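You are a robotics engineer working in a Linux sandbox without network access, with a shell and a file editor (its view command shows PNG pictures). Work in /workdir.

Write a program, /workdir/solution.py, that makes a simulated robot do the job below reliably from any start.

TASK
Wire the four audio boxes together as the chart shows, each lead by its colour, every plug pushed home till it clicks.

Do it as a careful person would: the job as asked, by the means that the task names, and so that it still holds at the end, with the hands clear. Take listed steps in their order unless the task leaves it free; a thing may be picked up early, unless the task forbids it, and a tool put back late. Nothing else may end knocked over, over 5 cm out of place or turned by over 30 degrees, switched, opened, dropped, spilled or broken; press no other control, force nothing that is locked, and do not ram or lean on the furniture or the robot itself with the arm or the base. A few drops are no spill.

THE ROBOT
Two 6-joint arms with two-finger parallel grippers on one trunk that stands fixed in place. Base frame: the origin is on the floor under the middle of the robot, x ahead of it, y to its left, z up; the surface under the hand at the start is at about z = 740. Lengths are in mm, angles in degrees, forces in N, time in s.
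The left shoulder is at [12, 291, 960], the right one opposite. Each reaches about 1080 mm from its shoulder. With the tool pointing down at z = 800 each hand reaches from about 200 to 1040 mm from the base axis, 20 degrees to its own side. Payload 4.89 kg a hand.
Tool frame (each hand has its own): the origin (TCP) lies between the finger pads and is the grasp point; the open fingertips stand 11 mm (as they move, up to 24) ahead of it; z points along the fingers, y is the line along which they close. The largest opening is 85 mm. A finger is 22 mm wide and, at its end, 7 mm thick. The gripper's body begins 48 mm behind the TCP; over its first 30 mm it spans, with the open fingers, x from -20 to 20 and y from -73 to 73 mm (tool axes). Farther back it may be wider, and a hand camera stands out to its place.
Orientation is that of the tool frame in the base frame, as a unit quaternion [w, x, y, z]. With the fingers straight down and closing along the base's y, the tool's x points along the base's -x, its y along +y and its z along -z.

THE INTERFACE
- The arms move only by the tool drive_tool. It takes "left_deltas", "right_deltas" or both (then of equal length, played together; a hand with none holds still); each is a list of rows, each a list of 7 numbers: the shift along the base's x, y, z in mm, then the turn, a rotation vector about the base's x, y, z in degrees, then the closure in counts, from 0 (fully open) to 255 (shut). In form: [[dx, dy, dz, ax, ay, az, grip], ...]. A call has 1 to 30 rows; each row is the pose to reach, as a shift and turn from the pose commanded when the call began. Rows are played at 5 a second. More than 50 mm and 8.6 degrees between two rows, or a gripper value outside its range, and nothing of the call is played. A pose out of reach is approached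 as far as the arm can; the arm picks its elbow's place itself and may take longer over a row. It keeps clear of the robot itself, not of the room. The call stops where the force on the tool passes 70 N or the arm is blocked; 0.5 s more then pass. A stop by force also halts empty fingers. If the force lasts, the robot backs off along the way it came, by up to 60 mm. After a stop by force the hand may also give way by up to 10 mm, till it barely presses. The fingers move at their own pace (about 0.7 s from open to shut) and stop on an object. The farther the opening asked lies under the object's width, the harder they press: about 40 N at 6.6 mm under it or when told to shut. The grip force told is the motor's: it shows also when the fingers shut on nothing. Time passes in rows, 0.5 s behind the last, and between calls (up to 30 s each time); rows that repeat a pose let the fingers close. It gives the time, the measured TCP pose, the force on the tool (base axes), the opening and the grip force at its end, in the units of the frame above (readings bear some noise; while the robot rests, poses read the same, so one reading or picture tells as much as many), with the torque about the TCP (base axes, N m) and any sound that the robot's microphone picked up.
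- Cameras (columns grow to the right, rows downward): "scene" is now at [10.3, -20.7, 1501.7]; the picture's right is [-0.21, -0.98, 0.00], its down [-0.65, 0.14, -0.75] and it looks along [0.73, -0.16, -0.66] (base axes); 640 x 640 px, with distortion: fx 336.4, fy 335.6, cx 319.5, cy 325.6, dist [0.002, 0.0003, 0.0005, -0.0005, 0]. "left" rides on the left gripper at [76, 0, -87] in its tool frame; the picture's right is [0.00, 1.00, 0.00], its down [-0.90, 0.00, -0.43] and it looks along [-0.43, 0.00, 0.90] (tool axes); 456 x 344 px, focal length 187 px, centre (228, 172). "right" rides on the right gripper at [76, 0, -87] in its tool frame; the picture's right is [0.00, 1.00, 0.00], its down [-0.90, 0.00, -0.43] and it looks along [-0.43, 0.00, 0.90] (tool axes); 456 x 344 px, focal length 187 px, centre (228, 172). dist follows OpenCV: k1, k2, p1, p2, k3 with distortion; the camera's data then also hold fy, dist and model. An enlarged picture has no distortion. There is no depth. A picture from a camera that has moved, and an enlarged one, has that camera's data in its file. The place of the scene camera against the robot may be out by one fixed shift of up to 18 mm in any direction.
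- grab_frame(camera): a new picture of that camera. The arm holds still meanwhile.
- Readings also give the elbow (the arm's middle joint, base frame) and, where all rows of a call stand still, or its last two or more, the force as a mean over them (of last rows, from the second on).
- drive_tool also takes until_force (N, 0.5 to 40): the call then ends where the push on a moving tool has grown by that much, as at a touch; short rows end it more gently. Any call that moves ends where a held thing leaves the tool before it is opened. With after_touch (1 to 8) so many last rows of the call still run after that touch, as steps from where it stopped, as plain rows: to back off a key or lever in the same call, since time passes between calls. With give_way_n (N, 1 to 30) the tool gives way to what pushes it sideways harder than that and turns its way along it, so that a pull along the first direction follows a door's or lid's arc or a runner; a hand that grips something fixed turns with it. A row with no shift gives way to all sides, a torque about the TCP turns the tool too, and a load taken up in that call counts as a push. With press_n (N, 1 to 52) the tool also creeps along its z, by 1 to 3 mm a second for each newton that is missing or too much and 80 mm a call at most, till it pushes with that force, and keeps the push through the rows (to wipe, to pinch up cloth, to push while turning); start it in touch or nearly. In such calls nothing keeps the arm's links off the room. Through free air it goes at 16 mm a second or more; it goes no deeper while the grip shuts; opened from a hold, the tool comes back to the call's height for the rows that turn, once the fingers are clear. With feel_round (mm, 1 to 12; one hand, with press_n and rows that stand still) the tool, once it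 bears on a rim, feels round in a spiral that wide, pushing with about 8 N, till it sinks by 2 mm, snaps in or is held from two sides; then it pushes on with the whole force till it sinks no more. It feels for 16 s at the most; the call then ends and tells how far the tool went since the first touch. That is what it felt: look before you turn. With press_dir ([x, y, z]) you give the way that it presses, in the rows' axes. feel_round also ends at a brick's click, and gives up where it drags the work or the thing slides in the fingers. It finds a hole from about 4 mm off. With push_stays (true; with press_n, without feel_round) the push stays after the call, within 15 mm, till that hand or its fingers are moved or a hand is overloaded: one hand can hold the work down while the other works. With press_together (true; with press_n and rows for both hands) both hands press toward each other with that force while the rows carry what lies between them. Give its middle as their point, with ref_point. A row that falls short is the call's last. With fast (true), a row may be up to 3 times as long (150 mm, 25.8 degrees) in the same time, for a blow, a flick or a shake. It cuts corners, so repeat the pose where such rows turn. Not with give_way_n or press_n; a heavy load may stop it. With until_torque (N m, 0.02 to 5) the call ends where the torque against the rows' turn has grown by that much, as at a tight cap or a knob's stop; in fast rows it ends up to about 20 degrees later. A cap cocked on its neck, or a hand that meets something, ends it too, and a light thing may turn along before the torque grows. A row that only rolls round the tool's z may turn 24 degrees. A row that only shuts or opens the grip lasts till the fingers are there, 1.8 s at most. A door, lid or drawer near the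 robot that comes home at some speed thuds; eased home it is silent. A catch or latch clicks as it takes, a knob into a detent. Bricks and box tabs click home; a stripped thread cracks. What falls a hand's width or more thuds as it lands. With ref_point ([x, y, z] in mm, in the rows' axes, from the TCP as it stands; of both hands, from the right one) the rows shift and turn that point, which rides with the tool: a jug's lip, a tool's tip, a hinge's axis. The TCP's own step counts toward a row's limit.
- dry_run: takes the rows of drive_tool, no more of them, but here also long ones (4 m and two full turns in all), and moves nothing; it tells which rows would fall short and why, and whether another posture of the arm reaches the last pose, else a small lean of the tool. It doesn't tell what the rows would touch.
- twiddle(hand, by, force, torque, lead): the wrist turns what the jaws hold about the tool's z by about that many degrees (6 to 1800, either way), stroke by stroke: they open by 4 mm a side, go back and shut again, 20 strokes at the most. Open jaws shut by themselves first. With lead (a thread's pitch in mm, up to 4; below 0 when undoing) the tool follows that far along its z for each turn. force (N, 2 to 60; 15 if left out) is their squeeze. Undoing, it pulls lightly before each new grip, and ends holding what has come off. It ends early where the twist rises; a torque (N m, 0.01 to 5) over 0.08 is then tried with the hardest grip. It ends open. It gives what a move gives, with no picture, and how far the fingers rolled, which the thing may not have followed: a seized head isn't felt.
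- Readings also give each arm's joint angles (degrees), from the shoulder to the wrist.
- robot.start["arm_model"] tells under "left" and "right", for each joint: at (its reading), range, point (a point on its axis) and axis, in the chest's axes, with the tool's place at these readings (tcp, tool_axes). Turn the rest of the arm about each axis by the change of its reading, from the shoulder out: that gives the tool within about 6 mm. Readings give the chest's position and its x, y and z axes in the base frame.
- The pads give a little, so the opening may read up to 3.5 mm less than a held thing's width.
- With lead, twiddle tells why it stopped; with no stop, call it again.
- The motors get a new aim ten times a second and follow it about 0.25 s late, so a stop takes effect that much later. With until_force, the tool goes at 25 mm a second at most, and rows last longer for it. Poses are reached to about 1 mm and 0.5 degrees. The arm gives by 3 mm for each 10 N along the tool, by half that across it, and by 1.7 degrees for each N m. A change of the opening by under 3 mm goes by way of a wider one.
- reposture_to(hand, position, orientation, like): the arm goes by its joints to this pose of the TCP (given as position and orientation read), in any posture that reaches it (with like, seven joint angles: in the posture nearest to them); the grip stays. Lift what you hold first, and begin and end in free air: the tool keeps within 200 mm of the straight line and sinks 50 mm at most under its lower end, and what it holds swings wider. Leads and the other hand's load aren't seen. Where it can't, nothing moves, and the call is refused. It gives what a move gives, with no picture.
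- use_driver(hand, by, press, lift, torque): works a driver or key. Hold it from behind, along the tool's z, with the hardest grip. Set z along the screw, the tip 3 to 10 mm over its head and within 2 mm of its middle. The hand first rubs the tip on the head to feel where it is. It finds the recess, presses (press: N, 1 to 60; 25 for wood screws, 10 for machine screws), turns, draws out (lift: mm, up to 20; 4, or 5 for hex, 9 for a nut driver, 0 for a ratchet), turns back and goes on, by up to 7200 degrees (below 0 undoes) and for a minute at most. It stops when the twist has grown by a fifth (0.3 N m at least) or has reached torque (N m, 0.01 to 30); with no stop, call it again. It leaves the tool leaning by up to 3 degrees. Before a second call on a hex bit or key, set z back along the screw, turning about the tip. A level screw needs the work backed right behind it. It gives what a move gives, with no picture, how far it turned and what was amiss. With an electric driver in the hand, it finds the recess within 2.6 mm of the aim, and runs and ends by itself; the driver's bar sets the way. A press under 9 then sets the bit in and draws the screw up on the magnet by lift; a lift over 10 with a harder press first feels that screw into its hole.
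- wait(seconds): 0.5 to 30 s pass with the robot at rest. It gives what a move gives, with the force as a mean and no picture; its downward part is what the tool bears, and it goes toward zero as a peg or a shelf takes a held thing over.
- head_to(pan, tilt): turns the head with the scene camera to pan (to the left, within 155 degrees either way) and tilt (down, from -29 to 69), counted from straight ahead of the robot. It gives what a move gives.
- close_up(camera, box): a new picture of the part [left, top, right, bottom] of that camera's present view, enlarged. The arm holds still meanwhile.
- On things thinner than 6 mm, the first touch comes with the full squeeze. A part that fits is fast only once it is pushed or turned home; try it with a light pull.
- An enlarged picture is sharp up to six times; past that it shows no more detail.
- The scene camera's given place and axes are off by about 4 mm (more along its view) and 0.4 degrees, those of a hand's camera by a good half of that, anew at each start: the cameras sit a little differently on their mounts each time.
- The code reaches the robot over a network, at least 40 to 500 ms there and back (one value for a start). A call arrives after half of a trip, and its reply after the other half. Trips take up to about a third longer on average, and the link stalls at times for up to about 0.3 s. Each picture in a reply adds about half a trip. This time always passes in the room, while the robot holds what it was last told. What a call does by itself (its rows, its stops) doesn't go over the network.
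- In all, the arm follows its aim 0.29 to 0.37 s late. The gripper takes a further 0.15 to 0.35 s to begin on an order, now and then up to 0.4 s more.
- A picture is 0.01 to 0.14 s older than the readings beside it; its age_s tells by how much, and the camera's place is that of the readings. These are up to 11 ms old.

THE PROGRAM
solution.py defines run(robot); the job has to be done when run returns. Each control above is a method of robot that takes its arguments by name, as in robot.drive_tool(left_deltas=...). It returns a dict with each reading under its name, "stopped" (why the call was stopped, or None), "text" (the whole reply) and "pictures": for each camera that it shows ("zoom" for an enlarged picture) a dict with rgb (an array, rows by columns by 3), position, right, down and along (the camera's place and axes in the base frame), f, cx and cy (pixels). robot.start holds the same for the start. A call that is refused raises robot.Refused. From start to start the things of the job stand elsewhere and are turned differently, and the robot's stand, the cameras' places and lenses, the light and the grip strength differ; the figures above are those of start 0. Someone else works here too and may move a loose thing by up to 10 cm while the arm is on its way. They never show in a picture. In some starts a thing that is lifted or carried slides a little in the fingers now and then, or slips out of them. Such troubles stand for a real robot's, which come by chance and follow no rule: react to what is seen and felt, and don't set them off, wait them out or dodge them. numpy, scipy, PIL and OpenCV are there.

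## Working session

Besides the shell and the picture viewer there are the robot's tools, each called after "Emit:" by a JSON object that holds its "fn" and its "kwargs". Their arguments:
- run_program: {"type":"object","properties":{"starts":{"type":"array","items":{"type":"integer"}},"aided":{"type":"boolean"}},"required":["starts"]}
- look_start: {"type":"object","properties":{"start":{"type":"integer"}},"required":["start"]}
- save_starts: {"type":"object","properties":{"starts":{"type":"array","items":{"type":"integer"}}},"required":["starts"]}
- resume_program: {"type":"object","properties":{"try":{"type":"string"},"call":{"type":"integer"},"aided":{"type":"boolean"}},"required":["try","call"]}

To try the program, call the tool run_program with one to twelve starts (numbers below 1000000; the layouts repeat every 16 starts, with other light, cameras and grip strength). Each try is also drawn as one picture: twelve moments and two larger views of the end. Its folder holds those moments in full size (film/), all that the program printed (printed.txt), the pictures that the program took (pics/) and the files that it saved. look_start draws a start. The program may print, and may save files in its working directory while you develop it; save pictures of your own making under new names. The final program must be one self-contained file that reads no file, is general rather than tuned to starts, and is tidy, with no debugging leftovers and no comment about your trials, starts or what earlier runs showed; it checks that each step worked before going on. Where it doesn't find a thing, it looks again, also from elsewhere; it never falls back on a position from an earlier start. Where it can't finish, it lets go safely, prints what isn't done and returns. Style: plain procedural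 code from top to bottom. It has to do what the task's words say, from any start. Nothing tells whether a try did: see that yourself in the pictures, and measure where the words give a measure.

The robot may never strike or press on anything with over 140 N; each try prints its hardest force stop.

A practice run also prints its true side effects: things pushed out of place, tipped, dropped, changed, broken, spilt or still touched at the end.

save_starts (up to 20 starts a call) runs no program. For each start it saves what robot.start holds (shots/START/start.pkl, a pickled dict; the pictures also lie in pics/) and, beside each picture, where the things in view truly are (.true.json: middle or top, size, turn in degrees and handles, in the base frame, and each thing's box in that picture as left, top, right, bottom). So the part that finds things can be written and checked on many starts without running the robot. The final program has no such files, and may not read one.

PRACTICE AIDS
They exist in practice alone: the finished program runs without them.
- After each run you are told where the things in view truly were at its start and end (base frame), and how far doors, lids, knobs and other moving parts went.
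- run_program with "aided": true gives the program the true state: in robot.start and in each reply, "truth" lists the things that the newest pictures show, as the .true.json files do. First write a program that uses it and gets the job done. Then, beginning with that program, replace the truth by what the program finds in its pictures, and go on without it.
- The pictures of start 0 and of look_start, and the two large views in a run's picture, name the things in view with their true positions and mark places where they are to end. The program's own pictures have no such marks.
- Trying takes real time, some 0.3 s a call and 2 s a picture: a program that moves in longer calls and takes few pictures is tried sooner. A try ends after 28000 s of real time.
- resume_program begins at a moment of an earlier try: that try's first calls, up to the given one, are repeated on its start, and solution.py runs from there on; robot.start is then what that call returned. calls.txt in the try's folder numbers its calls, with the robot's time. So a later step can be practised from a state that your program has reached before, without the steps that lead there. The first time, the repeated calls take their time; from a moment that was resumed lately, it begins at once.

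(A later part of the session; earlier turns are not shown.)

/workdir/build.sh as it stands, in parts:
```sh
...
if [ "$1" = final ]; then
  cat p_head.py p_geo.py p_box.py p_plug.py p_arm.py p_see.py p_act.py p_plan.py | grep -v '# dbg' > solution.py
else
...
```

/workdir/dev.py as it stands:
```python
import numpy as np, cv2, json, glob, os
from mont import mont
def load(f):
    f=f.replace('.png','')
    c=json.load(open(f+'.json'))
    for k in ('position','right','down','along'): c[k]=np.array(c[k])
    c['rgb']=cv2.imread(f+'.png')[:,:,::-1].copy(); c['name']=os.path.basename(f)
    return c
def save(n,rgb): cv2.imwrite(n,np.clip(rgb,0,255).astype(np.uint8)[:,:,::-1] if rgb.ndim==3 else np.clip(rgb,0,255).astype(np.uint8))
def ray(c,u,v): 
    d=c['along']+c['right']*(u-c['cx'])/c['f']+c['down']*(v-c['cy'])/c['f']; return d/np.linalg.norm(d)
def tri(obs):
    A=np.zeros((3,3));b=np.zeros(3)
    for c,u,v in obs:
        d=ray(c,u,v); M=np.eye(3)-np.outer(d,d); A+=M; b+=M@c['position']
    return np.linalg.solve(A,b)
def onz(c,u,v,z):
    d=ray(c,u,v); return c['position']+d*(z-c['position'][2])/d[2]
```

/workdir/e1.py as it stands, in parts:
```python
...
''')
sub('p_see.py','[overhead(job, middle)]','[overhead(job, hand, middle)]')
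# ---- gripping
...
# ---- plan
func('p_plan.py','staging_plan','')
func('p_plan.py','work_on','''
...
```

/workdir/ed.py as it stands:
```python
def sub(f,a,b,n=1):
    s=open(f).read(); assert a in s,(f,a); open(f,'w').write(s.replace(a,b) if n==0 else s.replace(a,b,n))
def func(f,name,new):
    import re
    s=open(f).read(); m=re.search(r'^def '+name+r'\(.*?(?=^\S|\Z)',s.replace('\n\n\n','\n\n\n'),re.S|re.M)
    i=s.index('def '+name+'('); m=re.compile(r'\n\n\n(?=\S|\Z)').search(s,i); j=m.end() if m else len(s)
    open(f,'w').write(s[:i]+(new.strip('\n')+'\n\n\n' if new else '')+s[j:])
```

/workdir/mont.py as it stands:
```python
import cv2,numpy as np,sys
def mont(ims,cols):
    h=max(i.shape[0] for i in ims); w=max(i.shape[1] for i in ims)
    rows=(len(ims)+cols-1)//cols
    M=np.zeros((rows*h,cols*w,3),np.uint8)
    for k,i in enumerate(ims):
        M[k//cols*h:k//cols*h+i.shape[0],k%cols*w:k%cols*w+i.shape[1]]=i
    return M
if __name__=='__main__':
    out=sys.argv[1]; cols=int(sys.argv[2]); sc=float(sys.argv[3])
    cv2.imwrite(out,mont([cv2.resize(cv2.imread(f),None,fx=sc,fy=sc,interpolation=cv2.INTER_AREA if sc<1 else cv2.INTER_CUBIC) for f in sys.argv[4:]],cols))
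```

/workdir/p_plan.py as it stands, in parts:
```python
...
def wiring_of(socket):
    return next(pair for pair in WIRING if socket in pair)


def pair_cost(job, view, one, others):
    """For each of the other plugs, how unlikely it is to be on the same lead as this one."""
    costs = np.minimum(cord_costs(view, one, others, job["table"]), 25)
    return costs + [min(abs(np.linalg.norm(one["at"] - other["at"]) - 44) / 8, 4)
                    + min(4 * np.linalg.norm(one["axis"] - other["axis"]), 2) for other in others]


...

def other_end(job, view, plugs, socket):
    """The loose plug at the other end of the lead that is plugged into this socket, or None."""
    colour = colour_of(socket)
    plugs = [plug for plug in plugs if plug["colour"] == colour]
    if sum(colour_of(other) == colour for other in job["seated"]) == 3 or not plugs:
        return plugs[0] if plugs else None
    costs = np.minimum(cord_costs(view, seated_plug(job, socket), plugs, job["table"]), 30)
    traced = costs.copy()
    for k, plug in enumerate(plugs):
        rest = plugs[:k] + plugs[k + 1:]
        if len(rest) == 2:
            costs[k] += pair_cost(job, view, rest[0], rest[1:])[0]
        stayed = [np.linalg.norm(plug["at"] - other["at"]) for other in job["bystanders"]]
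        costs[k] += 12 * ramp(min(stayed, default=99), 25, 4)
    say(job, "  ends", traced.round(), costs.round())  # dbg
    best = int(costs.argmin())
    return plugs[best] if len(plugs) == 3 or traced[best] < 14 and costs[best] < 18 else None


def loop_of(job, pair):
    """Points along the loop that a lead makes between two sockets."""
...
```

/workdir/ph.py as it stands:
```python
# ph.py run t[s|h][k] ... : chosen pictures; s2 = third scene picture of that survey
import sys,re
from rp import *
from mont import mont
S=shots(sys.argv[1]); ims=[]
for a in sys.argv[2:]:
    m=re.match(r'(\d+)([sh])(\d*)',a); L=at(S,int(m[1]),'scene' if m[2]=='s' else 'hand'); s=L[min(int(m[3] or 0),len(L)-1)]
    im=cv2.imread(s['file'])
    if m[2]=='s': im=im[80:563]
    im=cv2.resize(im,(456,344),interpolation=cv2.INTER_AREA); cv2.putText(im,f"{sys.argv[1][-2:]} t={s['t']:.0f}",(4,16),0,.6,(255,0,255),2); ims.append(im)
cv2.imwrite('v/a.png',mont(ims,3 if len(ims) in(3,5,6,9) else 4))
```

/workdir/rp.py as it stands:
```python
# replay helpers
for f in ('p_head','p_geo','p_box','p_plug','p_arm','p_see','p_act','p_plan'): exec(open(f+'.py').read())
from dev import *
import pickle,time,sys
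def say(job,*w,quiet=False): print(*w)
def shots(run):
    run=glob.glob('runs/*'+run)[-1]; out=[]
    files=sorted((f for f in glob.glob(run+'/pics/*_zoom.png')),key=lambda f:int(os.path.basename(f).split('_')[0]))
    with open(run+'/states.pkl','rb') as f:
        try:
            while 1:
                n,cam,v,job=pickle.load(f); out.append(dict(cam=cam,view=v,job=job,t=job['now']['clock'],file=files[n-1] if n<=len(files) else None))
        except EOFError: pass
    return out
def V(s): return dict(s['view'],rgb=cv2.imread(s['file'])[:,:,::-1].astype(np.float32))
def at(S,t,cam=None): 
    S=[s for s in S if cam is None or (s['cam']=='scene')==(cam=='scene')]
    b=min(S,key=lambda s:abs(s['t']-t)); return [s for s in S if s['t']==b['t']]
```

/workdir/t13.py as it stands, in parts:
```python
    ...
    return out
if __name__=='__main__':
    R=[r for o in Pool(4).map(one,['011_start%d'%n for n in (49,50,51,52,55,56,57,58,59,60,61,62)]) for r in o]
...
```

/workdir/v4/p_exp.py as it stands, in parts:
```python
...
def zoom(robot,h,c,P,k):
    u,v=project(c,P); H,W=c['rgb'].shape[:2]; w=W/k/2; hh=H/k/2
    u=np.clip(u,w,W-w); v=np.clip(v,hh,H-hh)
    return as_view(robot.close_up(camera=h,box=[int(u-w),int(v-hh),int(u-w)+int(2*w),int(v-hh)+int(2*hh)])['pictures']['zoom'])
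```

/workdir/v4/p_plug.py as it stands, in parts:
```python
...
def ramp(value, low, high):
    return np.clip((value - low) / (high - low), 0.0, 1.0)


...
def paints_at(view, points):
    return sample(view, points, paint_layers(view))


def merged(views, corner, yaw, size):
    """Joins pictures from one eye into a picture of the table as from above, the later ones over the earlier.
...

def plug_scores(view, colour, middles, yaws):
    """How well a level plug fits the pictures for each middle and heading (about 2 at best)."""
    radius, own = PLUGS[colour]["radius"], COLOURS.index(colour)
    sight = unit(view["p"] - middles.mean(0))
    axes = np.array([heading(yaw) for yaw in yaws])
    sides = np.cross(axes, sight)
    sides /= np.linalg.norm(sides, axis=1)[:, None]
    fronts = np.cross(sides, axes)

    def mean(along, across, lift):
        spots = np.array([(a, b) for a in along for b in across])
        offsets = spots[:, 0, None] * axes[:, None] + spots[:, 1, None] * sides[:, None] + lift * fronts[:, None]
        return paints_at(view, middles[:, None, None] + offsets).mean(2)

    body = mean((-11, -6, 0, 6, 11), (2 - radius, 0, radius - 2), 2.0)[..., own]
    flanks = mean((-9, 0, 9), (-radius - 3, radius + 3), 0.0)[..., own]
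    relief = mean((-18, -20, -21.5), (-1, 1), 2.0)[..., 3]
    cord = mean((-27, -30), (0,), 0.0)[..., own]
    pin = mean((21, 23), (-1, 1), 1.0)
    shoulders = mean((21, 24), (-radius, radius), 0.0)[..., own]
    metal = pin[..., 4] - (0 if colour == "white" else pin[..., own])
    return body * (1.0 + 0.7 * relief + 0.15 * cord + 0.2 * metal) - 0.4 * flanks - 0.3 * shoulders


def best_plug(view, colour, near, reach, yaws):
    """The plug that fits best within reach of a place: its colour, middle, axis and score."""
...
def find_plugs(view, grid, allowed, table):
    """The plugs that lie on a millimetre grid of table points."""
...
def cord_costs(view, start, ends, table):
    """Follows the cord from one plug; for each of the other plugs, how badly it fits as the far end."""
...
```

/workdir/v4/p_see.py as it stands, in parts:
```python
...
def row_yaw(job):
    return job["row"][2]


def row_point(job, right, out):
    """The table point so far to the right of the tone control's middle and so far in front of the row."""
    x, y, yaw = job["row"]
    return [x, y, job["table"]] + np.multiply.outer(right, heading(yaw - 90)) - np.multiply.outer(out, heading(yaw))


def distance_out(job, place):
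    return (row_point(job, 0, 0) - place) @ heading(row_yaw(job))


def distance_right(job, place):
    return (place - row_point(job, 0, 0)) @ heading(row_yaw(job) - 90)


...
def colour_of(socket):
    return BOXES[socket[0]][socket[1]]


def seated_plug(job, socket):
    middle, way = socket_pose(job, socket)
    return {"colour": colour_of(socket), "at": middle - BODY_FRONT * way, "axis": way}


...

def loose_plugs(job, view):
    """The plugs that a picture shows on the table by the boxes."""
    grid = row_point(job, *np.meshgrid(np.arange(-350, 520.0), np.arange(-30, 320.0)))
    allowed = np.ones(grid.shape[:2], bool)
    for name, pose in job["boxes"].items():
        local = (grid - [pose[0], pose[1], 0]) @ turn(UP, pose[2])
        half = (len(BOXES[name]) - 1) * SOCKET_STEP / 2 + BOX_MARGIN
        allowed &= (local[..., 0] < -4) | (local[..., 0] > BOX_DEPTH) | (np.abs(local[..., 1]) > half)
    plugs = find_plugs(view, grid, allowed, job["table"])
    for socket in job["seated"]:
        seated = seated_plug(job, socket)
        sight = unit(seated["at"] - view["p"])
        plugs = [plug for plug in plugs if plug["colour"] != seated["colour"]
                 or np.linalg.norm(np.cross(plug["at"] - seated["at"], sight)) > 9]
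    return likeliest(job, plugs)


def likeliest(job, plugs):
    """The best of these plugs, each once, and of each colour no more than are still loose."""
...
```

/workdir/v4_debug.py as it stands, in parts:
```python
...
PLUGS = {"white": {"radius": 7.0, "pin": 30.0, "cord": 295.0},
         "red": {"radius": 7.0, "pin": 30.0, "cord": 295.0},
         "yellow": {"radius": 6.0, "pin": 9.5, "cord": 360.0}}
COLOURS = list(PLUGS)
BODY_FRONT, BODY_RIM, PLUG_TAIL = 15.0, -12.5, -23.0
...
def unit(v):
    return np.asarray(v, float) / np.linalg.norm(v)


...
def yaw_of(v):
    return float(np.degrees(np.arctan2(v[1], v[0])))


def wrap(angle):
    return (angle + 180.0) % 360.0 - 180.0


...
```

Emit:
{"fn": "resume_program", "kwargs": {"try": "020_start88", "call": 264}}

```text
start 88: the program ran to its end; ended at 517 s after 30 calls; force stops 0; side effects: none; picture: runs/024_start88/film.png
truly, at the start (base frame, mm): white signal lead middle [745.0, 28.0, 743.0]; white jack plug middle [834.0, -32.0, 746.0], turned -135.0 degrees; white jack plug middle [803.0, -63.0, 746.0], turned -135.0 degrees; red signal lead middle [800.0, 124.0, 743.0]; red jack plug middle [882.0, 53.0, 746.0], turned -143.0 degrees; red jack plug middle [847.0, 26.0, 746.0], turned -143.0 degrees; white signal lead middle [584.0, -118.0, 744.0]; white jack plug middle [676.0, -175.0, 746.0], turned -134.0 degrees; white jack plug middle [643.0, -206.0, 746.0], turned -137.0 degrees; red signal lead middle [654.0, -37.0, 743.0]; red jack plug middle [749.0, -88.0, 746.0], turned -130.0 degrees; red jack plug middle [721.0, -122.0, 746.0], turned -130.0 degrees; yellow power lead middle [499.0, -284.0, 742.0]; yellow power plug middle [567.0, -378.0, 746.0], turned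 -155.0 degrees; yellow power plug middle [527.0, -397.0, 746.0], turned -155.0 degrees; yellow power lead middle [589.0, -159.0, 744.0]
truly, at the end (base frame, mm): white signal lead middle [844.0, 5.0, 756.0]; white jack plug middle [962.0, -28.0, 766.0], turned -133.0 degrees; white jack plug middle [866.0, -107.0, 766.0], turned -132.0 degrees; red signal lead middle [800.0, 124.0, 743.0]; red jack plug middle [882.0, 53.0, 746.0], turned -143.0 degrees; red jack plug middle [847.0, 26.0, 746.0], turned -143.0 degrees; white signal lead middle [692.0, -156.0, 754.0]; white jack plug middle [817.0, -160.0, 766.0], turned -132.0 degrees; white jack plug middle [718.0, -273.0, 766.0], turned -139.0 degrees; red signal lead middle [682.0, -166.0, 755.0]; red jack plug middle [792.0, -187.0, 766.0], turned -132.0 degrees; red jack plug middle [693.0, -299.0, 766.0], turned -139.0 degrees; yellow power lead middle [538.0, -284.0, 753.0]; yellow power plug middle [659.0, -315.0, 766.0], turned -138.0 degrees; yellow power plug middle [575.0, -409.0, 766.0], turned -136.0 degrees; yellow power lead middle [638.0, -165.0, 752.0]
 465   doubtful {('battery', 1)}
 465 red s,d,yaw 62 55 16 -> ('headphone amp', 1) ['right', 35, 0, 548, 3]
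 475   look [-1.4  0.8 -2. ] z 5.0 dyaw 0 tilt 3 sc 1.85 fit 0.84
 482   soft 13.9 9.0
 483   grip [0, 0, 24, 0] True w 13.9
 495   held [-0.3  0.3  0.9] [-0. -0. -0.] 1.0 1
 506   home True [ 1.1 -0.3 -0.1] 12
```

Emit:
{"fn": "resume_program", "kwargs": {"try": "020_start80", "call": 272}}

```text
start 80: the program ran to its end; ended at 604 s after 57 calls; force stops 0; side effects: none; picture: runs/025_start80/film.png
truly, at the start (base frame, mm): white signal lead middle [778.0, -10.0, 743.0]; white jack plug middle [856.0, -83.0, 746.0], turned -145.0 degrees; white jack plug middle [820.0, -109.0, 746.0], turned -145.0 degrees; red signal lead middle [775.0, 75.0, 743.0]; red jack plug middle [869.0, 23.0, 746.0], turned -131.0 degrees; red jack plug middle [841.0, -11.0, 746.0], turned -131.0 degrees; white signal lead middle [595.0, -138.0, 744.0]; white jack plug middle [697.0, -184.0, 746.0], turned -124.0 degrees; white jack plug middle [664.0, -214.0, 746.0], turned -123.0 degrees; red signal lead middle [694.0, -88.0, 743.0]; red jack plug middle [780.0, -153.0, 746.0], turned -139.0 degrees; red jack plug middle [746.0, -182.0, 746.0], turned -139.0 degrees; yellow power lead middle [481.0, -248.0, 742.0]; yellow power plug middle [544.0, -346.0, 746.0], turned -158.0 degrees; yellow power plug middle [503.0, -362.0, 746.0], turned -158.0 degrees; yellow power lead middle [506.0, -111.0, 742.0]
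truly, at the end (base frame, mm): white signal lead middle [777.0, -10.0, 743.0]; white jack plug middle [856.0, -83.0, 746.0], turned -145.0 degrees; white jack plug middle [820.0, -109.0, 746.0], turned -145.0 degrees; red signal lead middle [821.0, -32.0, 754.0]; red jack plug middle [937.0, -52.0, 766.0], turned -132.0 degrees; red jack plug middle [856.0, -149.0, 766.0], turned -135.0 degrees; white signal lead middle [569.0, -173.0, 745.0]; white jack plug middle [677.0, -176.0, 747.0], turned -100.0 degrees; white jack plug middle [668.0, -209.0, 747.0], turned -98.0 degrees; red signal lead middle [682.0, -185.0, 756.0]; red jack plug middle [806.0, -200.0, 766.0], turned -135.0 degrees; red jack plug middle [697.0, -308.0, 766.0], turned -135.0 degrees; yellow power lead middle [544.0, -276.0, 752.0]; yellow power plug middle [664.0, -327.0, 766.0], turned -134.0 degrees; yellow power plug middle [564.0, -398.0, 766.0], turned -139.0 degrees; yellow power lead middle [616.0, -224.0, 756.0]
 506   doubtful {('converter', 1)}
 506 yellow s,d,yaw 192 145 13 -> ('tone control', 4) ['right', 22, 0, 593, 7]
 516   look [-0.6 -0.2 -1.7] z 4.3 dyaw 0 tilt -1 sc 2.04 fit 0.84
 516   crowded 41 slide 19 28 room 43
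 527    slid [ 1.6 -0.9 -0.7] [-0.1, 0.5, 0.1]
 529   soft 11.0 7.8
 531   grip [19, 0, 18, 0, 28] True w 11.0
 546   held [ 6.1  0.4 -0.9] [0. 0. 0.] 0.96 4
 563    stop: row 2 (right hand): it sank and bears again, or is held from two sides; the com {'press_n': 15, 'feel_round': 5, 'pr
 563   felt [ 7.4 -0.5 -0.6] False clock: 563.0
left_position: [479.3, 385.6, 1097.4]
left_orientation: [0.003, 0.005, 1.0, -0.001]
left_force: [0.2, -0.9, 0.2]
left_mean force: [-0.06, 0.02, 0.0]
left_wrist_torque: [-0.02, -0.03, 0.04]
left_grip_width: 22.8
left_finger_force: 0.0
left_joint angles: [-14.0, -12.7, 0.0, 107.9, 95.6, 89.8, -14.5]
left_elbow: [-28.2, 393.8, 1373.8]
right_position: [769.4, -215.8, 788.9]
right_orientat
 569   home False [-1.5 -0.5 -0.1] 30
 572    stop: row 4 (right hand): the force on the tool changed by as much as was asked; the  {'until_force': 4}
 583   home False [-1.6 -1.   1. ] 28
 586    stop: row 5 (right hand): the force on the tool changed by as much as was asked; the  {'until_force': 4}
 592   home True [-4.2 -1.6  1.2] 9
```

```bash
cd /workdir && python - <<'E'
import cv2,glob
from mont import mont
ims=[]
for r in ('022_start94','025_start80','023_start82'):
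    f=sorted(glob.glob(f'runs/{r}/pics/*zoom.png'))
    L=[cv2.imread(x) for x in f]; L=[cv2.resize(i,(342,258)) for i in L if i.shape[0]!=640]
    ims+=L[:3] if r[2]!='3' else L[:3]+L[-2:]
ims.append(cv2.resize(cv2.imread(sorted(glob.glob('runs/023_start82/film/*'))[-1]),(342,258)))
print(sorted(glob.glob('runs/023_start82/film/*')))
cv2.imwrite('v/a.png',mont(ims,3))
E
tail -8 runs/023_start82/calls.txt; tail -5 runs/023_start82/log.txt
```

```text
['runs/023_start82/film/00_0s.png', 'runs/023_start82/film/01_24s.png', 'runs/023_start82/film/02_48s.png', 'runs/023_start82/film/03_71s.png', 'runs/023_start82/film/04_101s.png', 'runs/023_start82/film/05_132s.png', 'runs/023_start82/film/06_170s.png', 'runs/023_start82/film/07_214s.png', 'runs/023_start82/film/08_273s.png', 'runs/023_start82/film/09_328s.png', 'runs/023_start82/film/10_391s.png', 'runs/023_start82/film/11_462s.png']
254 447.9 s drive_tool
255 448.1 s close_up
256 449.6 s drive_tool
257 451.9 s drive_tool
258 453.7 s drive_tool
259 455.1 s drive_tool
260 456.9 s drive_tool
261 462.1 s drive_tool
 434    push 6.2 [-8.  5. -1.] 9
 434   home True [-1.   0.6  0.7] 9
 442    stop: row 7 (right hand): the force on the tool changed by as much as was asked; the  {'until_force': 2.5}
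 443    pull [-2.1, 0.0, -1.0]
 448    stop: row 4 (right hand): the force on the tool changed by as much as was asked; the  {'until_force': 2.5}
```

View /workdir/v/a.png

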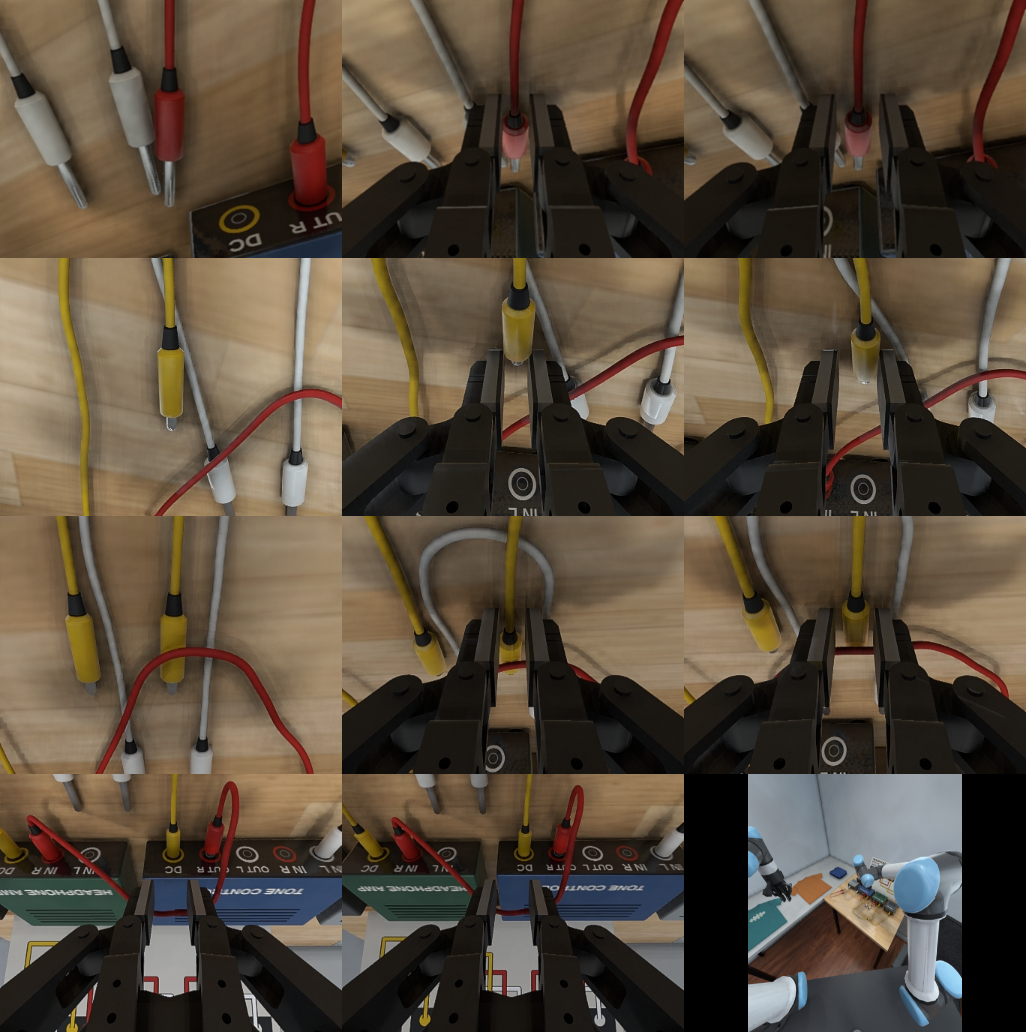

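```bash
cd /workdir && python - <<'E'
import ed
ed.sub('p_plug.py','''def plug_scores(view, colour, middles, yaws):''','''def showing(paints, layer):
    """The share of a patch that shows a layer, counting in part what a cord of another colour hides."""
    hidden = paints[..., [other for other in range(3) if other != layer]].sum(-1)
    return np.minimum(paints[..., layer] + 0.75 * hidden, np.minimum(1.8 * paints[..., layer], 1.0))


def plug_scores(view, colour, middles, yaws):''')
ed.sub('p_plug.py','''    body = mean((-11, -6, 0, 6, 11), (2 - radius, 0, radius - 2), 2.0)[..., own]
''','''    body = showing(mean((-11, -6, 0, 6, 11), (2 - radius, 0, radius - 2), 2.0), own)
''')
ed.sub('p_plug.py','''    relief = mean((-18, -20, -21.5), (-1, 1), 2.0)[..., 3]
''','''    relief = showing(mean((-18, -20, -21.5), (-1, 1), 2.0), 3)
''') if 0 else None
ed.func('p_plug.py','cord_costs','''def tail_on_table(view, plug, table):
    """Where a plug's cord begins and its heading (radians), as it shows against the table."""
    line = plug["at"] + np.outer([PLUG_TAIL, PLUG_TAIL - 10], plug["axis"]) - view["p"]
    line = view["p"] + line * ((table + 4 - view["p"][2]) / line[:, 2:])
    return line[0], np.radians(yaw_of(line[1] - line[0]))


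def cord_ends(view, start, table):
    """Follows the cord from a plug. Gives the places at which it may end, with their headings and costs."""
    own, length, step = COLOURS.index(start["colour"]), PLUGS[start["colour"]]["cord"], 4.0
    place, angle = tail_on_table(view, start, table)
    places, angles, costs, ends = place[None], np.array([angle]), np.zeros(1), []
    bends = np.radians([-27, -17, -9, -4, 0, 4, 9, 17, 27])
    for count in range(1, int((length + 50) / step)):
        angles = (angles[:, None] + bends).ravel()
        moves = step * np.column_stack([np.cos(angles), np.sin(angles), np.zeros(len(angles))])
        places = np.repeat(places, len(bends), 0) + moves
        paints = paints_at(view, places[:, None] - moves[:, None] * np.array([0, 0.5])[:, None]).mean(1)
        missing = np.clip(1 - 1.4 * paints[:, own] - 0.6 * np.delete(paints[:, :3], own, 1).max(1), 0, 1)
        costs = (costs[:, None] + 2.0 * bends ** 2).ravel() + missing
        order = np.argsort(costs)
        cells = np.round(np.column_stack([places[order, :2] / 2, np.degrees(angles[order]) % 360 / 12]))
        keep = order[np.sort(np.unique(cells @ [1e6, 1e2, 1], return_index=True)[1])[:500]]
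        places, angles, costs = places[keep], angles[keep], costs[keep]
        ends.append((places, angles, costs + max(abs(count * step - length) - 25, 0) / 4))
    return [np.concatenate(column) for column in zip(*ends)]


def end_cost(view, ends, plug, table):
    """How badly a plug fits as the far end of a followed cord (30 at most)."""
    places, angles, costs = ends
    tail, way = tail_on_table(view, plug, table)
    return min((costs + np.linalg.norm(places - tail, axis=1) / 4 + 3 * (1 + np.cos(angles - way))).min(), 30)


def plugs_at_ends(view, ends, colour, table):
    """The plugs that fit best at the likeliest ends of a followed cord, however little of them shows."""
    places, angles, costs = ends
    middles = places - PLUG_TAIL * np.column_stack([np.cos(angles), np.sin(angles), np.zeros(len(angles))])
    middles[:, 2] = table + PLUGS[colour]["radius"]
    yaws, totals = np.round(np.degrees(angles) / 15) % 24 * 15, np.full(len(costs), np.inf)
    likely = costs < costs.min() + 10
    for yaw in np.unique(yaws[likely]):
        chosen = likely & (yaws == yaw)
        totals[chosen] = costs[chosen] - 8 * plug_scores(view, colour, middles[chosen], [yaw])[:, 0]
    plugs = []
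    while len(plugs) < 3 and totals.min() < np.inf:
        best = totals.argmin()
        plugs.append(best_plug(view, colour, middles[best], 4, yaws[best] + np.arange(-10, 11, 5)))
        totals[np.linalg.norm(middles - middles[best], axis=1) < 15] = np.inf
    return plugs
''')
ed.sub('p_plan.py','''    costs = np.minimum(cord_costs(view, one, others, job["table"]), 25)
    return costs + [min(abs(np.linalg.norm(one["at"] - other["at"]) - 44) / 8, 4)
                    + min(4 * np.linalg.norm(one["axis"] - other["axis"]), 2) for other in others]
''','''    ends = cord_ends(view, one, job["table"])
    return [end_cost(view, ends, other, job["table"]) + min(4 * np.linalg.norm(one["axis"] - other["axis"]), 2)
            + min(abs(np.linalg.norm(one["at"] - other["at"]) - 44) / 8, 4) for other in others]
''')
ed.func('p_plan.py','other_end','''def other_end(job, view, plugs, socket):
    """The loose plug at the other end of the lead that is plugged into this socket, or None."""
    start = seated_plug(job, socket)
    ends = cord_ends(view, start, job["table"])
    seen = [plug for plug in plugs if plug["colour"] == start["colour"]]
    traced = [plug for plug in plugs_at_ends(view, ends, start["colour"], job["table"]) if is_loose(job, view, plug)]
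    options = []
    for plug in seen + traced:
        cost = end_cost(view, ends, plug, job["table"]) + 8 * (2 - plug["score"])
        stayed = [np.linalg.norm(plug["at"] - other["at"]) for other in job["bystanders"]]
        cost += 12 * ramp(min(stayed, default=99), 25, 4)
        rest = [other for other in seen if np.linalg.norm(other["at"] - plug["at"]) > 11]
        cost += 8 * max(len(rest) - 2 + sum(colour_of(other) == start["colour"] for other in job["seated"]) - 1, 0)
        if len(rest) == 2 and cost < 30:
            cost += min(pair_cost(job, view, rest[0], rest[1:])[0], 16) - 8
        if np.linalg.norm(plug["at"] - start["at"]) < PLUGS[start["colour"]]["cord"] + 50:
            options.append((cost, plug))
    say(job, "  ends", [(round(cost), round(plug["score"], 1)) for cost, plug in options])  # dbg
    return min(options, key=lambda option: option[0], default=(0, None))
''')
ed.sub('p_see.py','''    plugs = find_plugs(view, grid, allowed, job["table"])
    for socket in job["seated"]:
        seated = seated_plug(job, socket)
        sight = unit(seated["at"] - view["p"])
        plugs = [plug for plug in plugs if plug["colour"] != seated["colour"]
                 or np.linalg.norm(np.cross(plug["at"] - seated["at"], sight)) > 9]
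    return likeliest(job, plugs)
''','''    return likeliest(job, [plug for plug in find_plugs(view, grid, allowed, job["table"]) if is_loose(job, view, plug)])
''')
ed.sub('p_see.py','''def loose_plugs(job, view):''','''def is_loose(job, view, plug):
    """Whether a plug that a picture shows is another than the seated ones."""
    seated = [seated_plug(job, socket)["at"] for socket in job["seated"] if colour_of(socket) == plug["colour"]]
    return all(np.linalg.norm(np.cross(plug["at"] - middle, unit(middle - view["p"]))) > 9 for middle in seated)


def loose_plugs(job, view):''')
E
cat > t18.py <<'E'
# begun leads: new other_end against the plug that the run went for
import re,sys
from rp import *
say=lambda job,*w,**k: LOG.append(w)
def survey_view(S,t):
    L=[x for x in S if x['cam']=='scene' and abs(x['t']-t)<1.1]; job=L[-1]['job']
    return job,merged([V(x) for x in L[:4]],row_point(job,-400,-60),row_yaw(job),(970,430))
if __name__=='__main__':
  for run in sys.argv[1:]:
    S=shots(run); txt=open(glob.glob('runs/*'+run)[-1]+'/log.txt').read(); out=[]; prev=None
    for m in re.finditer(r'(\d+) (\w+) s,d,yaw (-?\d+) (-?\d+) (-?\d+) -> \(\'(.*?)\', (\d)\)',txt):
        t=int(m[1]); sock=(m[6],int(m[7])); pair=wiring_of(sock); first=pair[1-pair.index(sock)]
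        t=[x['t'] for x in S if x['cam']=='scene' and x['t']<t+0.6][-1]
        job,v=survey_view(S,t)
        if first not in job['seated'] or (run[-2:] in('80','81') and t>1200): continue
        LOG=[]; t0=time.time(); pl=loose_plugs(job,v); c,p=other_end(job,v,pl,first)
        e=p and np.array([distance_right(job,p['at'])-int(m[3]),distance_out(job,p['at'])-int(m[4]),wrap(yaw_of(p['axis'])-row_yaw(job)-int(m[5]))])
        if p is None or abs(e[:2]).max()>3 or abs(e[2])>8 or c>14: print(run[-2:],round(t),m[2][0],m.group(3,4,5),'cost',round(c),'diff',p and e.round(),LOG[0][1],len(pl)+len(job['seated']),flush=True)
        out.append(round(c))
    print(run[-2:],out,round(time.time()-t0,1),flush=True)
E
(python t18.py 020_start{80,82,85,87,90,94} > x.txt 2>&1 &  python t18.py 020_start{81,83,86,88,91,95} > y.txt 2>&1; wait); cat x.txt y.txt
```

```text
  ends [(-2, 2.0), (40, 1.7), (45, 1.6), (-2, 2.0), (20, 0.7), (22, 0.6)]
  ends [(42, 2.0), (-5, 2.0), (-5, 2.0), (20, 0.7), (22, 0.4)]
  ends [(4, 2.0), (4, 2.0), (20, 0.7), (23, 0.3)]
  ends [(10, 1.5), (9, 1.5), (20, 0.7), (21, 0.6)]
  ends [(9, 1.7), (9, 1.8), (20, 0.7), (21, 0.6)]
  ends [(8, 1.9), (8, 1.9), (22, 0.6), (20, 0.7)]
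  ends [(12, 1.8), (44, 1.7), (34, 1.4), (12, 1.8), (20, 0.9), (23, 0.4)]
  ends [(4, 1.8), (4, 1.8), (19, 0.9), (22, 0.6)]
Traceback (most recent call last):
  File "/workdir/t18.py", line 18, in <module>
    if p is None or abs(e[:2]).max()>3 or abs(e[2])>8 or c>14: print(run[-2:],round(t),m[2][0],m.group(3,4,5),'cost',round(c),'diff',p and e.round(),LOG[0][1],len(pl)+len(job['seated']),flush=True)
                                                                                                                                                     ~~~^^^
IndexError: list index out of range
  ends [(35, 2.0), (-2, 2.0), (30, 2.0), (-3, 2.0), (21, 0.5), (18, 0.9)]
  ends [(39, 2.0), (36, 2.0), (-2, 2.0), (-2, 2.0), (19, 1.0), (18, 0.9)]
  ends [(43, 1.9), (43, 1.9), (3, 1.9), (3, 1.9), (21, 0.6), (21, 0.6)]
  ends [(-4, 2.0), (42, 2.0), (42, 2.0), (-4, 2.0), (22, 0.5), (5, 0.9)]
  ends [(42, 2.0), (42, 2.0), (-3, 2.0), (-3, 2.0), (22, 0.6), (22, 0.5)]
  ends [(9, 1.6), (9, 1.7), (23, 0.6), (24, 0.5)]
  ends [(8, 1.8), (8, 1.8), (24, 0.4), (24, 0.5)]
  ends [(2, 2.0), (2, 2.0)]
  ends [(7, 1.7), (7, 1.7), (20, 0.8), (20, 0.7)]
  ends [(26, 1.5), (8, 1.4), (22, 0.4), (22, 0.4)]
Traceback (most recent call last):
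  File "/workdir/t18.py", line 18, in <module>
    if p is None or abs(e[:2]).max()>3 or abs(e[2])>8 or c>14: print(run[-2:],round(t),m[2][0],m.group(3,4,5),'cost',round(c),'diff',p and e.round(),LOG[0][1],len(pl)+len(job['seated']),flush=True)
                                                                                                                                                     ~~~^^^
IndexError: list index out of range
```

```bash
cd /workdir && python - <<'E'
import ed
ed.func('p_plan.py','other_end','''def other_end(job, view, plugs, socket):
    """The likeliest loose plug for the other end of the lead in this socket, after the doubt about it."""
    start = seated_plug(job, socket)
    colour, ends = start["colour"], cord_ends(view, start, job["table"])
    seen = [plug for plug in plugs if plug["colour"] == colour]
    traced = [plug for plug in plugs_at_ends(view, ends, colour, job["table"]) if is_loose(job, view, plug)]
    spare = 3 - sum(colour_of(other) == colour for other in job["seated"])
    options = []
    for plug in seen + traced:
        rest = [other for other in seen if np.linalg.norm(other["at"] - plug["at"]) > 11]
        stayed = min((np.linalg.norm(plug["at"] - other["at"]) for other in job["bystanders"]), default=99)
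        doubt = end_cost(view, ends, plug, job["table"]) + 8 * (2 - plug["score"])
        doubt += 12 * ramp(stayed, 25, 4) + 8 * max(len(rest) - spare, 0)
        if len(rest) == spare == 2 and doubt < 30:
            doubt += min(pair_cost(job, view, rest[0], rest[1:])[0] / 2, 8)
        if np.linalg.norm(plug["at"] - start["at"]) < PLUGS[colour]["cord"] + 50:
            options.append((doubt, plug))
    say(job, "  ends", [(round(cost), round(plug["score"], 1)) for cost, plug in options])  # dbg
    return min(options, key=lambda option: option[0], default=(0, None))
''')
ed.sub('t18.py','say=lambda job,*w,**k: LOG.append(w)','import rp; rp.say=lambda job,*w,**k: LOG.append(w)')
E
(python t18.py 020_start{80,82,85,87,90,94} > x.txt 2>&1 &  python t18.py 020_start{81,83,86,88,91,95} > y.txt 2>&1; wait); cat x.txt y.txt
```

```text
80 859 w ('78', '88', '31') cost 4 diff [ 2.  3. -2.] [(4, 1.8), (4, 1.8), (19, 0.9), (22, 0.6)] 12
80 942 w ('-341', '34', '-165') cost 14 diff [ 444.   66. -154.] [(14, 1.3), (18, 0.7), (20, 0.0)] 11
80 1025 w ('-342', '29', '-165') cost 14 diff [ 445.   71. -153.] [(14, 1.2), (17, 0.7), (20, 0.0)] 11
80 1110 w ('-341', '37', '-165') cost 14 diff [ 444.   62. -154.] [(14, 1.3), (19, 0.7), (21, 0.0)] 11
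80 1196 w ('-341', '26', '-163') cost 14 diff [ 445.   76. -154.] [(14, 1.2), (19, 0.6), (20, 0.0)] 11
80 [5, 2, 4, 9, 9, 8, 12, 4, 10, 14, 14, 14, 14] 18.3
82 790 r ('-75', '44', '-9') cost 31 diff [190. -39.   4.] [(31, 1.8), (53, 0.1), (53, 0.1), (54, 0.0)] 12
82 830 r ('-104', '58', '-15') cost 30 diff [267.   2.  -6.] [(30, 2.0), (53, 0.1), (53, 0.1), (53, 0.1)] 12
82 [5, 3, 2, 4, 5, 7, 31, 30] 1.2
85 [4, 9, 2, 6, 3, 3, 6, 2] 1.3
87 [2, 1, 8, 6, 2, 3, 5, 5] 1.2
90 [5, 5, 5, 2, 3, 4, 3, 4, 4, 6, 6] 1.0
94 970 r ('-193', '65', '18') cost 35 diff [ 2.  3. -2.] [(35, 1.3), (36, 0.0), (36, 0.0), (36, 0.0)] 12
94 [3, 2, 2, 2, 3, 3, 2, 5, 1, 35, 4] 1.2
81 1041 r ('-177', '30', '-151') cost 8 diff [   3.    6. -179.] [(26, 1.5), (8, 1.4), (22, 0.4), (22, 0.4)] 12
81 1090 r ('-182', '31', '-145') cost 13 diff [  -0.    3. -173.] [(29, 1.3), (13, 1.1), (22, 0.6), (22, 0.7)] 12
81 1137 r ('-190', '33', '-139') cost 11 diff [  -0.   -1. -176.] [(11, 1.1), (12, 0.8), (13, 0.7)] 11
81 [3, 4, 8, 3, 4, 9, 8, 2, 7, 8, 13, 11] 21.2
83 [7, 2, 9, 6, 1, 5] 1.5
86 [11, 2, 2, 3, 4, 3] 1.4
88 [3, 4, 1, 7, 4, 6, 11, 6, 3, 2] 1.3
91 590 y ('142', '28', '5') cost 11 diff [ 2.  5. -2.] [(11, 1.1), (13, 0.6), (12, 0.6)] 11
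91 769 y ('99', '58', '-9') cost 31 diff [208. -53.   0.] [(31, 1.8), (54, 0.0), (54, 0.0), (54, 0.0)] 12
91 816 y ('101', '60', '-9') cost 31 diff [206. -55.   0.] [(31, 1.8), (54, 0.0), (54, 0.0)] 12
91 858 y ('145', '85', '-35') cost 31 diff [222.   1.  -4.] [(31, 1.8), (54, 0.0), (54, 0.0), (54, 0.0)] 12
91 898 y ('153', '127', '-61') cost 31 diff [216.  -3.  -2.] [(31, 1.8), (54, 0.0), (54, 0.0), (54, 0.0)] 12
91 1006 r ('-140', '62', '15') cost 31 diff [202. -39. -22.] [(31, 1.9), (51, 0.0), (48, 0.6), (52, 0.0)] 12
91 1047 r ('-119', '56', '35') cost 31 diff [181. -33. -42.] [(31, 1.9), (52, 0.0), (53, 0.0), (52, 0.0)] 12
91 [2, 3, 4, 4, 11, 10, 9, 31, 31, 31, 31, 31, 31] 1.5
95 909 r ('68', '72', '11') cost 11 diff [24. 46. 27.] [(11, 0.8), (13, 0.8), (11, 0.8)] 11
95 [5, 3, 2, 4, 9, 9, 7, 5, 10, 11, 8, 3, 3, 3, 2, 3] 1.1
```

```bash
cd /workdir && python - <<'E'
import ed
ed.sub('rp.py','''                n,cam,v,job=pickle.load(f); out.append(dict(cam=cam,view=v,job=job,t=job['now']['clock'],file=files[n-1] if n<=len(files) else None))
''','''                n,cam,v,job=pickle.load(f)
                while files:
                    file=files.pop(0); j=json.load(open(file[:-3]+'json'))
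                    if abs(j['f']-v['f'])+abs(j['cx']-v['cx'])+abs(j['cy']-v['cy'])<0.5: break
                out.append(dict(cam=cam,view=v,job=job,t=job['now']['clock'],file=file))
''')
ed.sub('rp.py','import pickle,time,sys','import pickle,time,sys,json')
E
(python t18.py 020_start{82,94} 011_start{49,50,51,52,55,56} > x.txt 2>&1 &  python t18.py 020_start91 011_start{57,58,59,60,61,62} > y.txt 2>&1; wait); cat x.txt y.txt | cut -c1-150
```

```text
82 790 r ('-75', '44', '-9') cost 9 diff [-3.  1. 10.] [(9, 1.5), (9, 1.6), (21, 0.7), (20, 0.7)] 12
82 [5, 3, 2, 4, 5, 7, 9, 2] 0.9
94 970 r ('-193', '65', '18') cost 35 diff [ 2.  3. -2.] [(35, 1.3), (36, 0.0), (36, 0.0), (36, 0.0)] 12
94 [3, 2, 2, 2, 3, 3, 2, 5, 1, 35, 4] 2.1
49 [4, 7, 4, 3, 10, 2, 6, 5, 6, 1, 1, 1, 1, 1] 2.0
50 [4, 3, 2, 4, 12, 4, 7, 6] 1.7
51 [5, 2, 6, 4, 2, 4] 1.4
52 [3, 5, 7, 5, 2, 5, 4, 9, 4] 1.9
55 [2, 1, 6, 5, 3, 5, 4, 2, 3] 2.2
56 870 y ('236', '117', '-86') cost 25 diff [ -26. -138.  103.] [(27, 2.0), (25, 0.9), (27, 0.5)] 12
56 896 y ('236', '118', '-86') cost 26 diff [ -25. -146.   93.] [(27, 1.9), (26, 0.9), (27, 0.5)] 12
56 931 y ('215', '126', '-86') cost 27 diff [   1. -145.   72.] [(29, 1.8), (27, 0.9), (27, 0.5)] 12
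56 [4, 3, 6, 3, 3, 7, 5, 25, 26, 27] 2.0
91 590 y ('142', '28', '5') cost 11 diff [ 2.  5. -2.] [(11, 1.1), (13, 0.6), (12, 0.6)] 11
91 [2, 3, 4, 4, 11, 10, 9, 8, 7, 4, 3, 5, 5] 1.0
57 [2, 5, 5, 5, 4, 5, 5, 5, 5, 5, 5] 3.6
58 [5, 5, 3, 4, 5, 5, 5, 5, 5, 5, 5, 5, 5, 5] 1.7
59 324 w ('36', '116', '-43') cost 7 diff [-1.  3.  2.] [(7, 1.7), (7, 1.7), (23, 1.0), (22, 0.8)] 12
59 [3, 3, 4, 7, 6, 6, 6, 6, 5, 5, 5, 5] 2.0
60 [3, 4, 8, 6, 3, 1] 1.8
61 [3, 1, 5, 4, 3, 5] 1.7
62 619 r ('-192', '57', '18') cost 28 diff [ 92.  27. -20.] [(29, 0.0), (29, 0.0), (28, 0.0)] 11
62 694 r ('-255', '110', '80') cost 18 diff [-0.  0.  0.] [(18, 2.0), (32, 0.0), (32, 0.0), (33, 0.0)] 12
62 [3, 2, 4, 3, 5, 3, 3, 1, 28, 18] 2.4
```

```bash
cd /workdir && python ph.py 011_start56 870s0 870s3 && cp v/a.png v/b.png && python ph.py 020_start94 970s1 1025h && cp v/a.png v/c.png && python ph.py 011_start62 619s1 694s1 && python - <<'E'
import cv2,numpy as np
cv2.imwrite('v/a.png',np.hstack([np.vstack([cv2.imread(f'v/{k}.png')[:344,x:x+456] for x in (0,456)]) for k in 'bca']))
E
```

```text
(no output)
```

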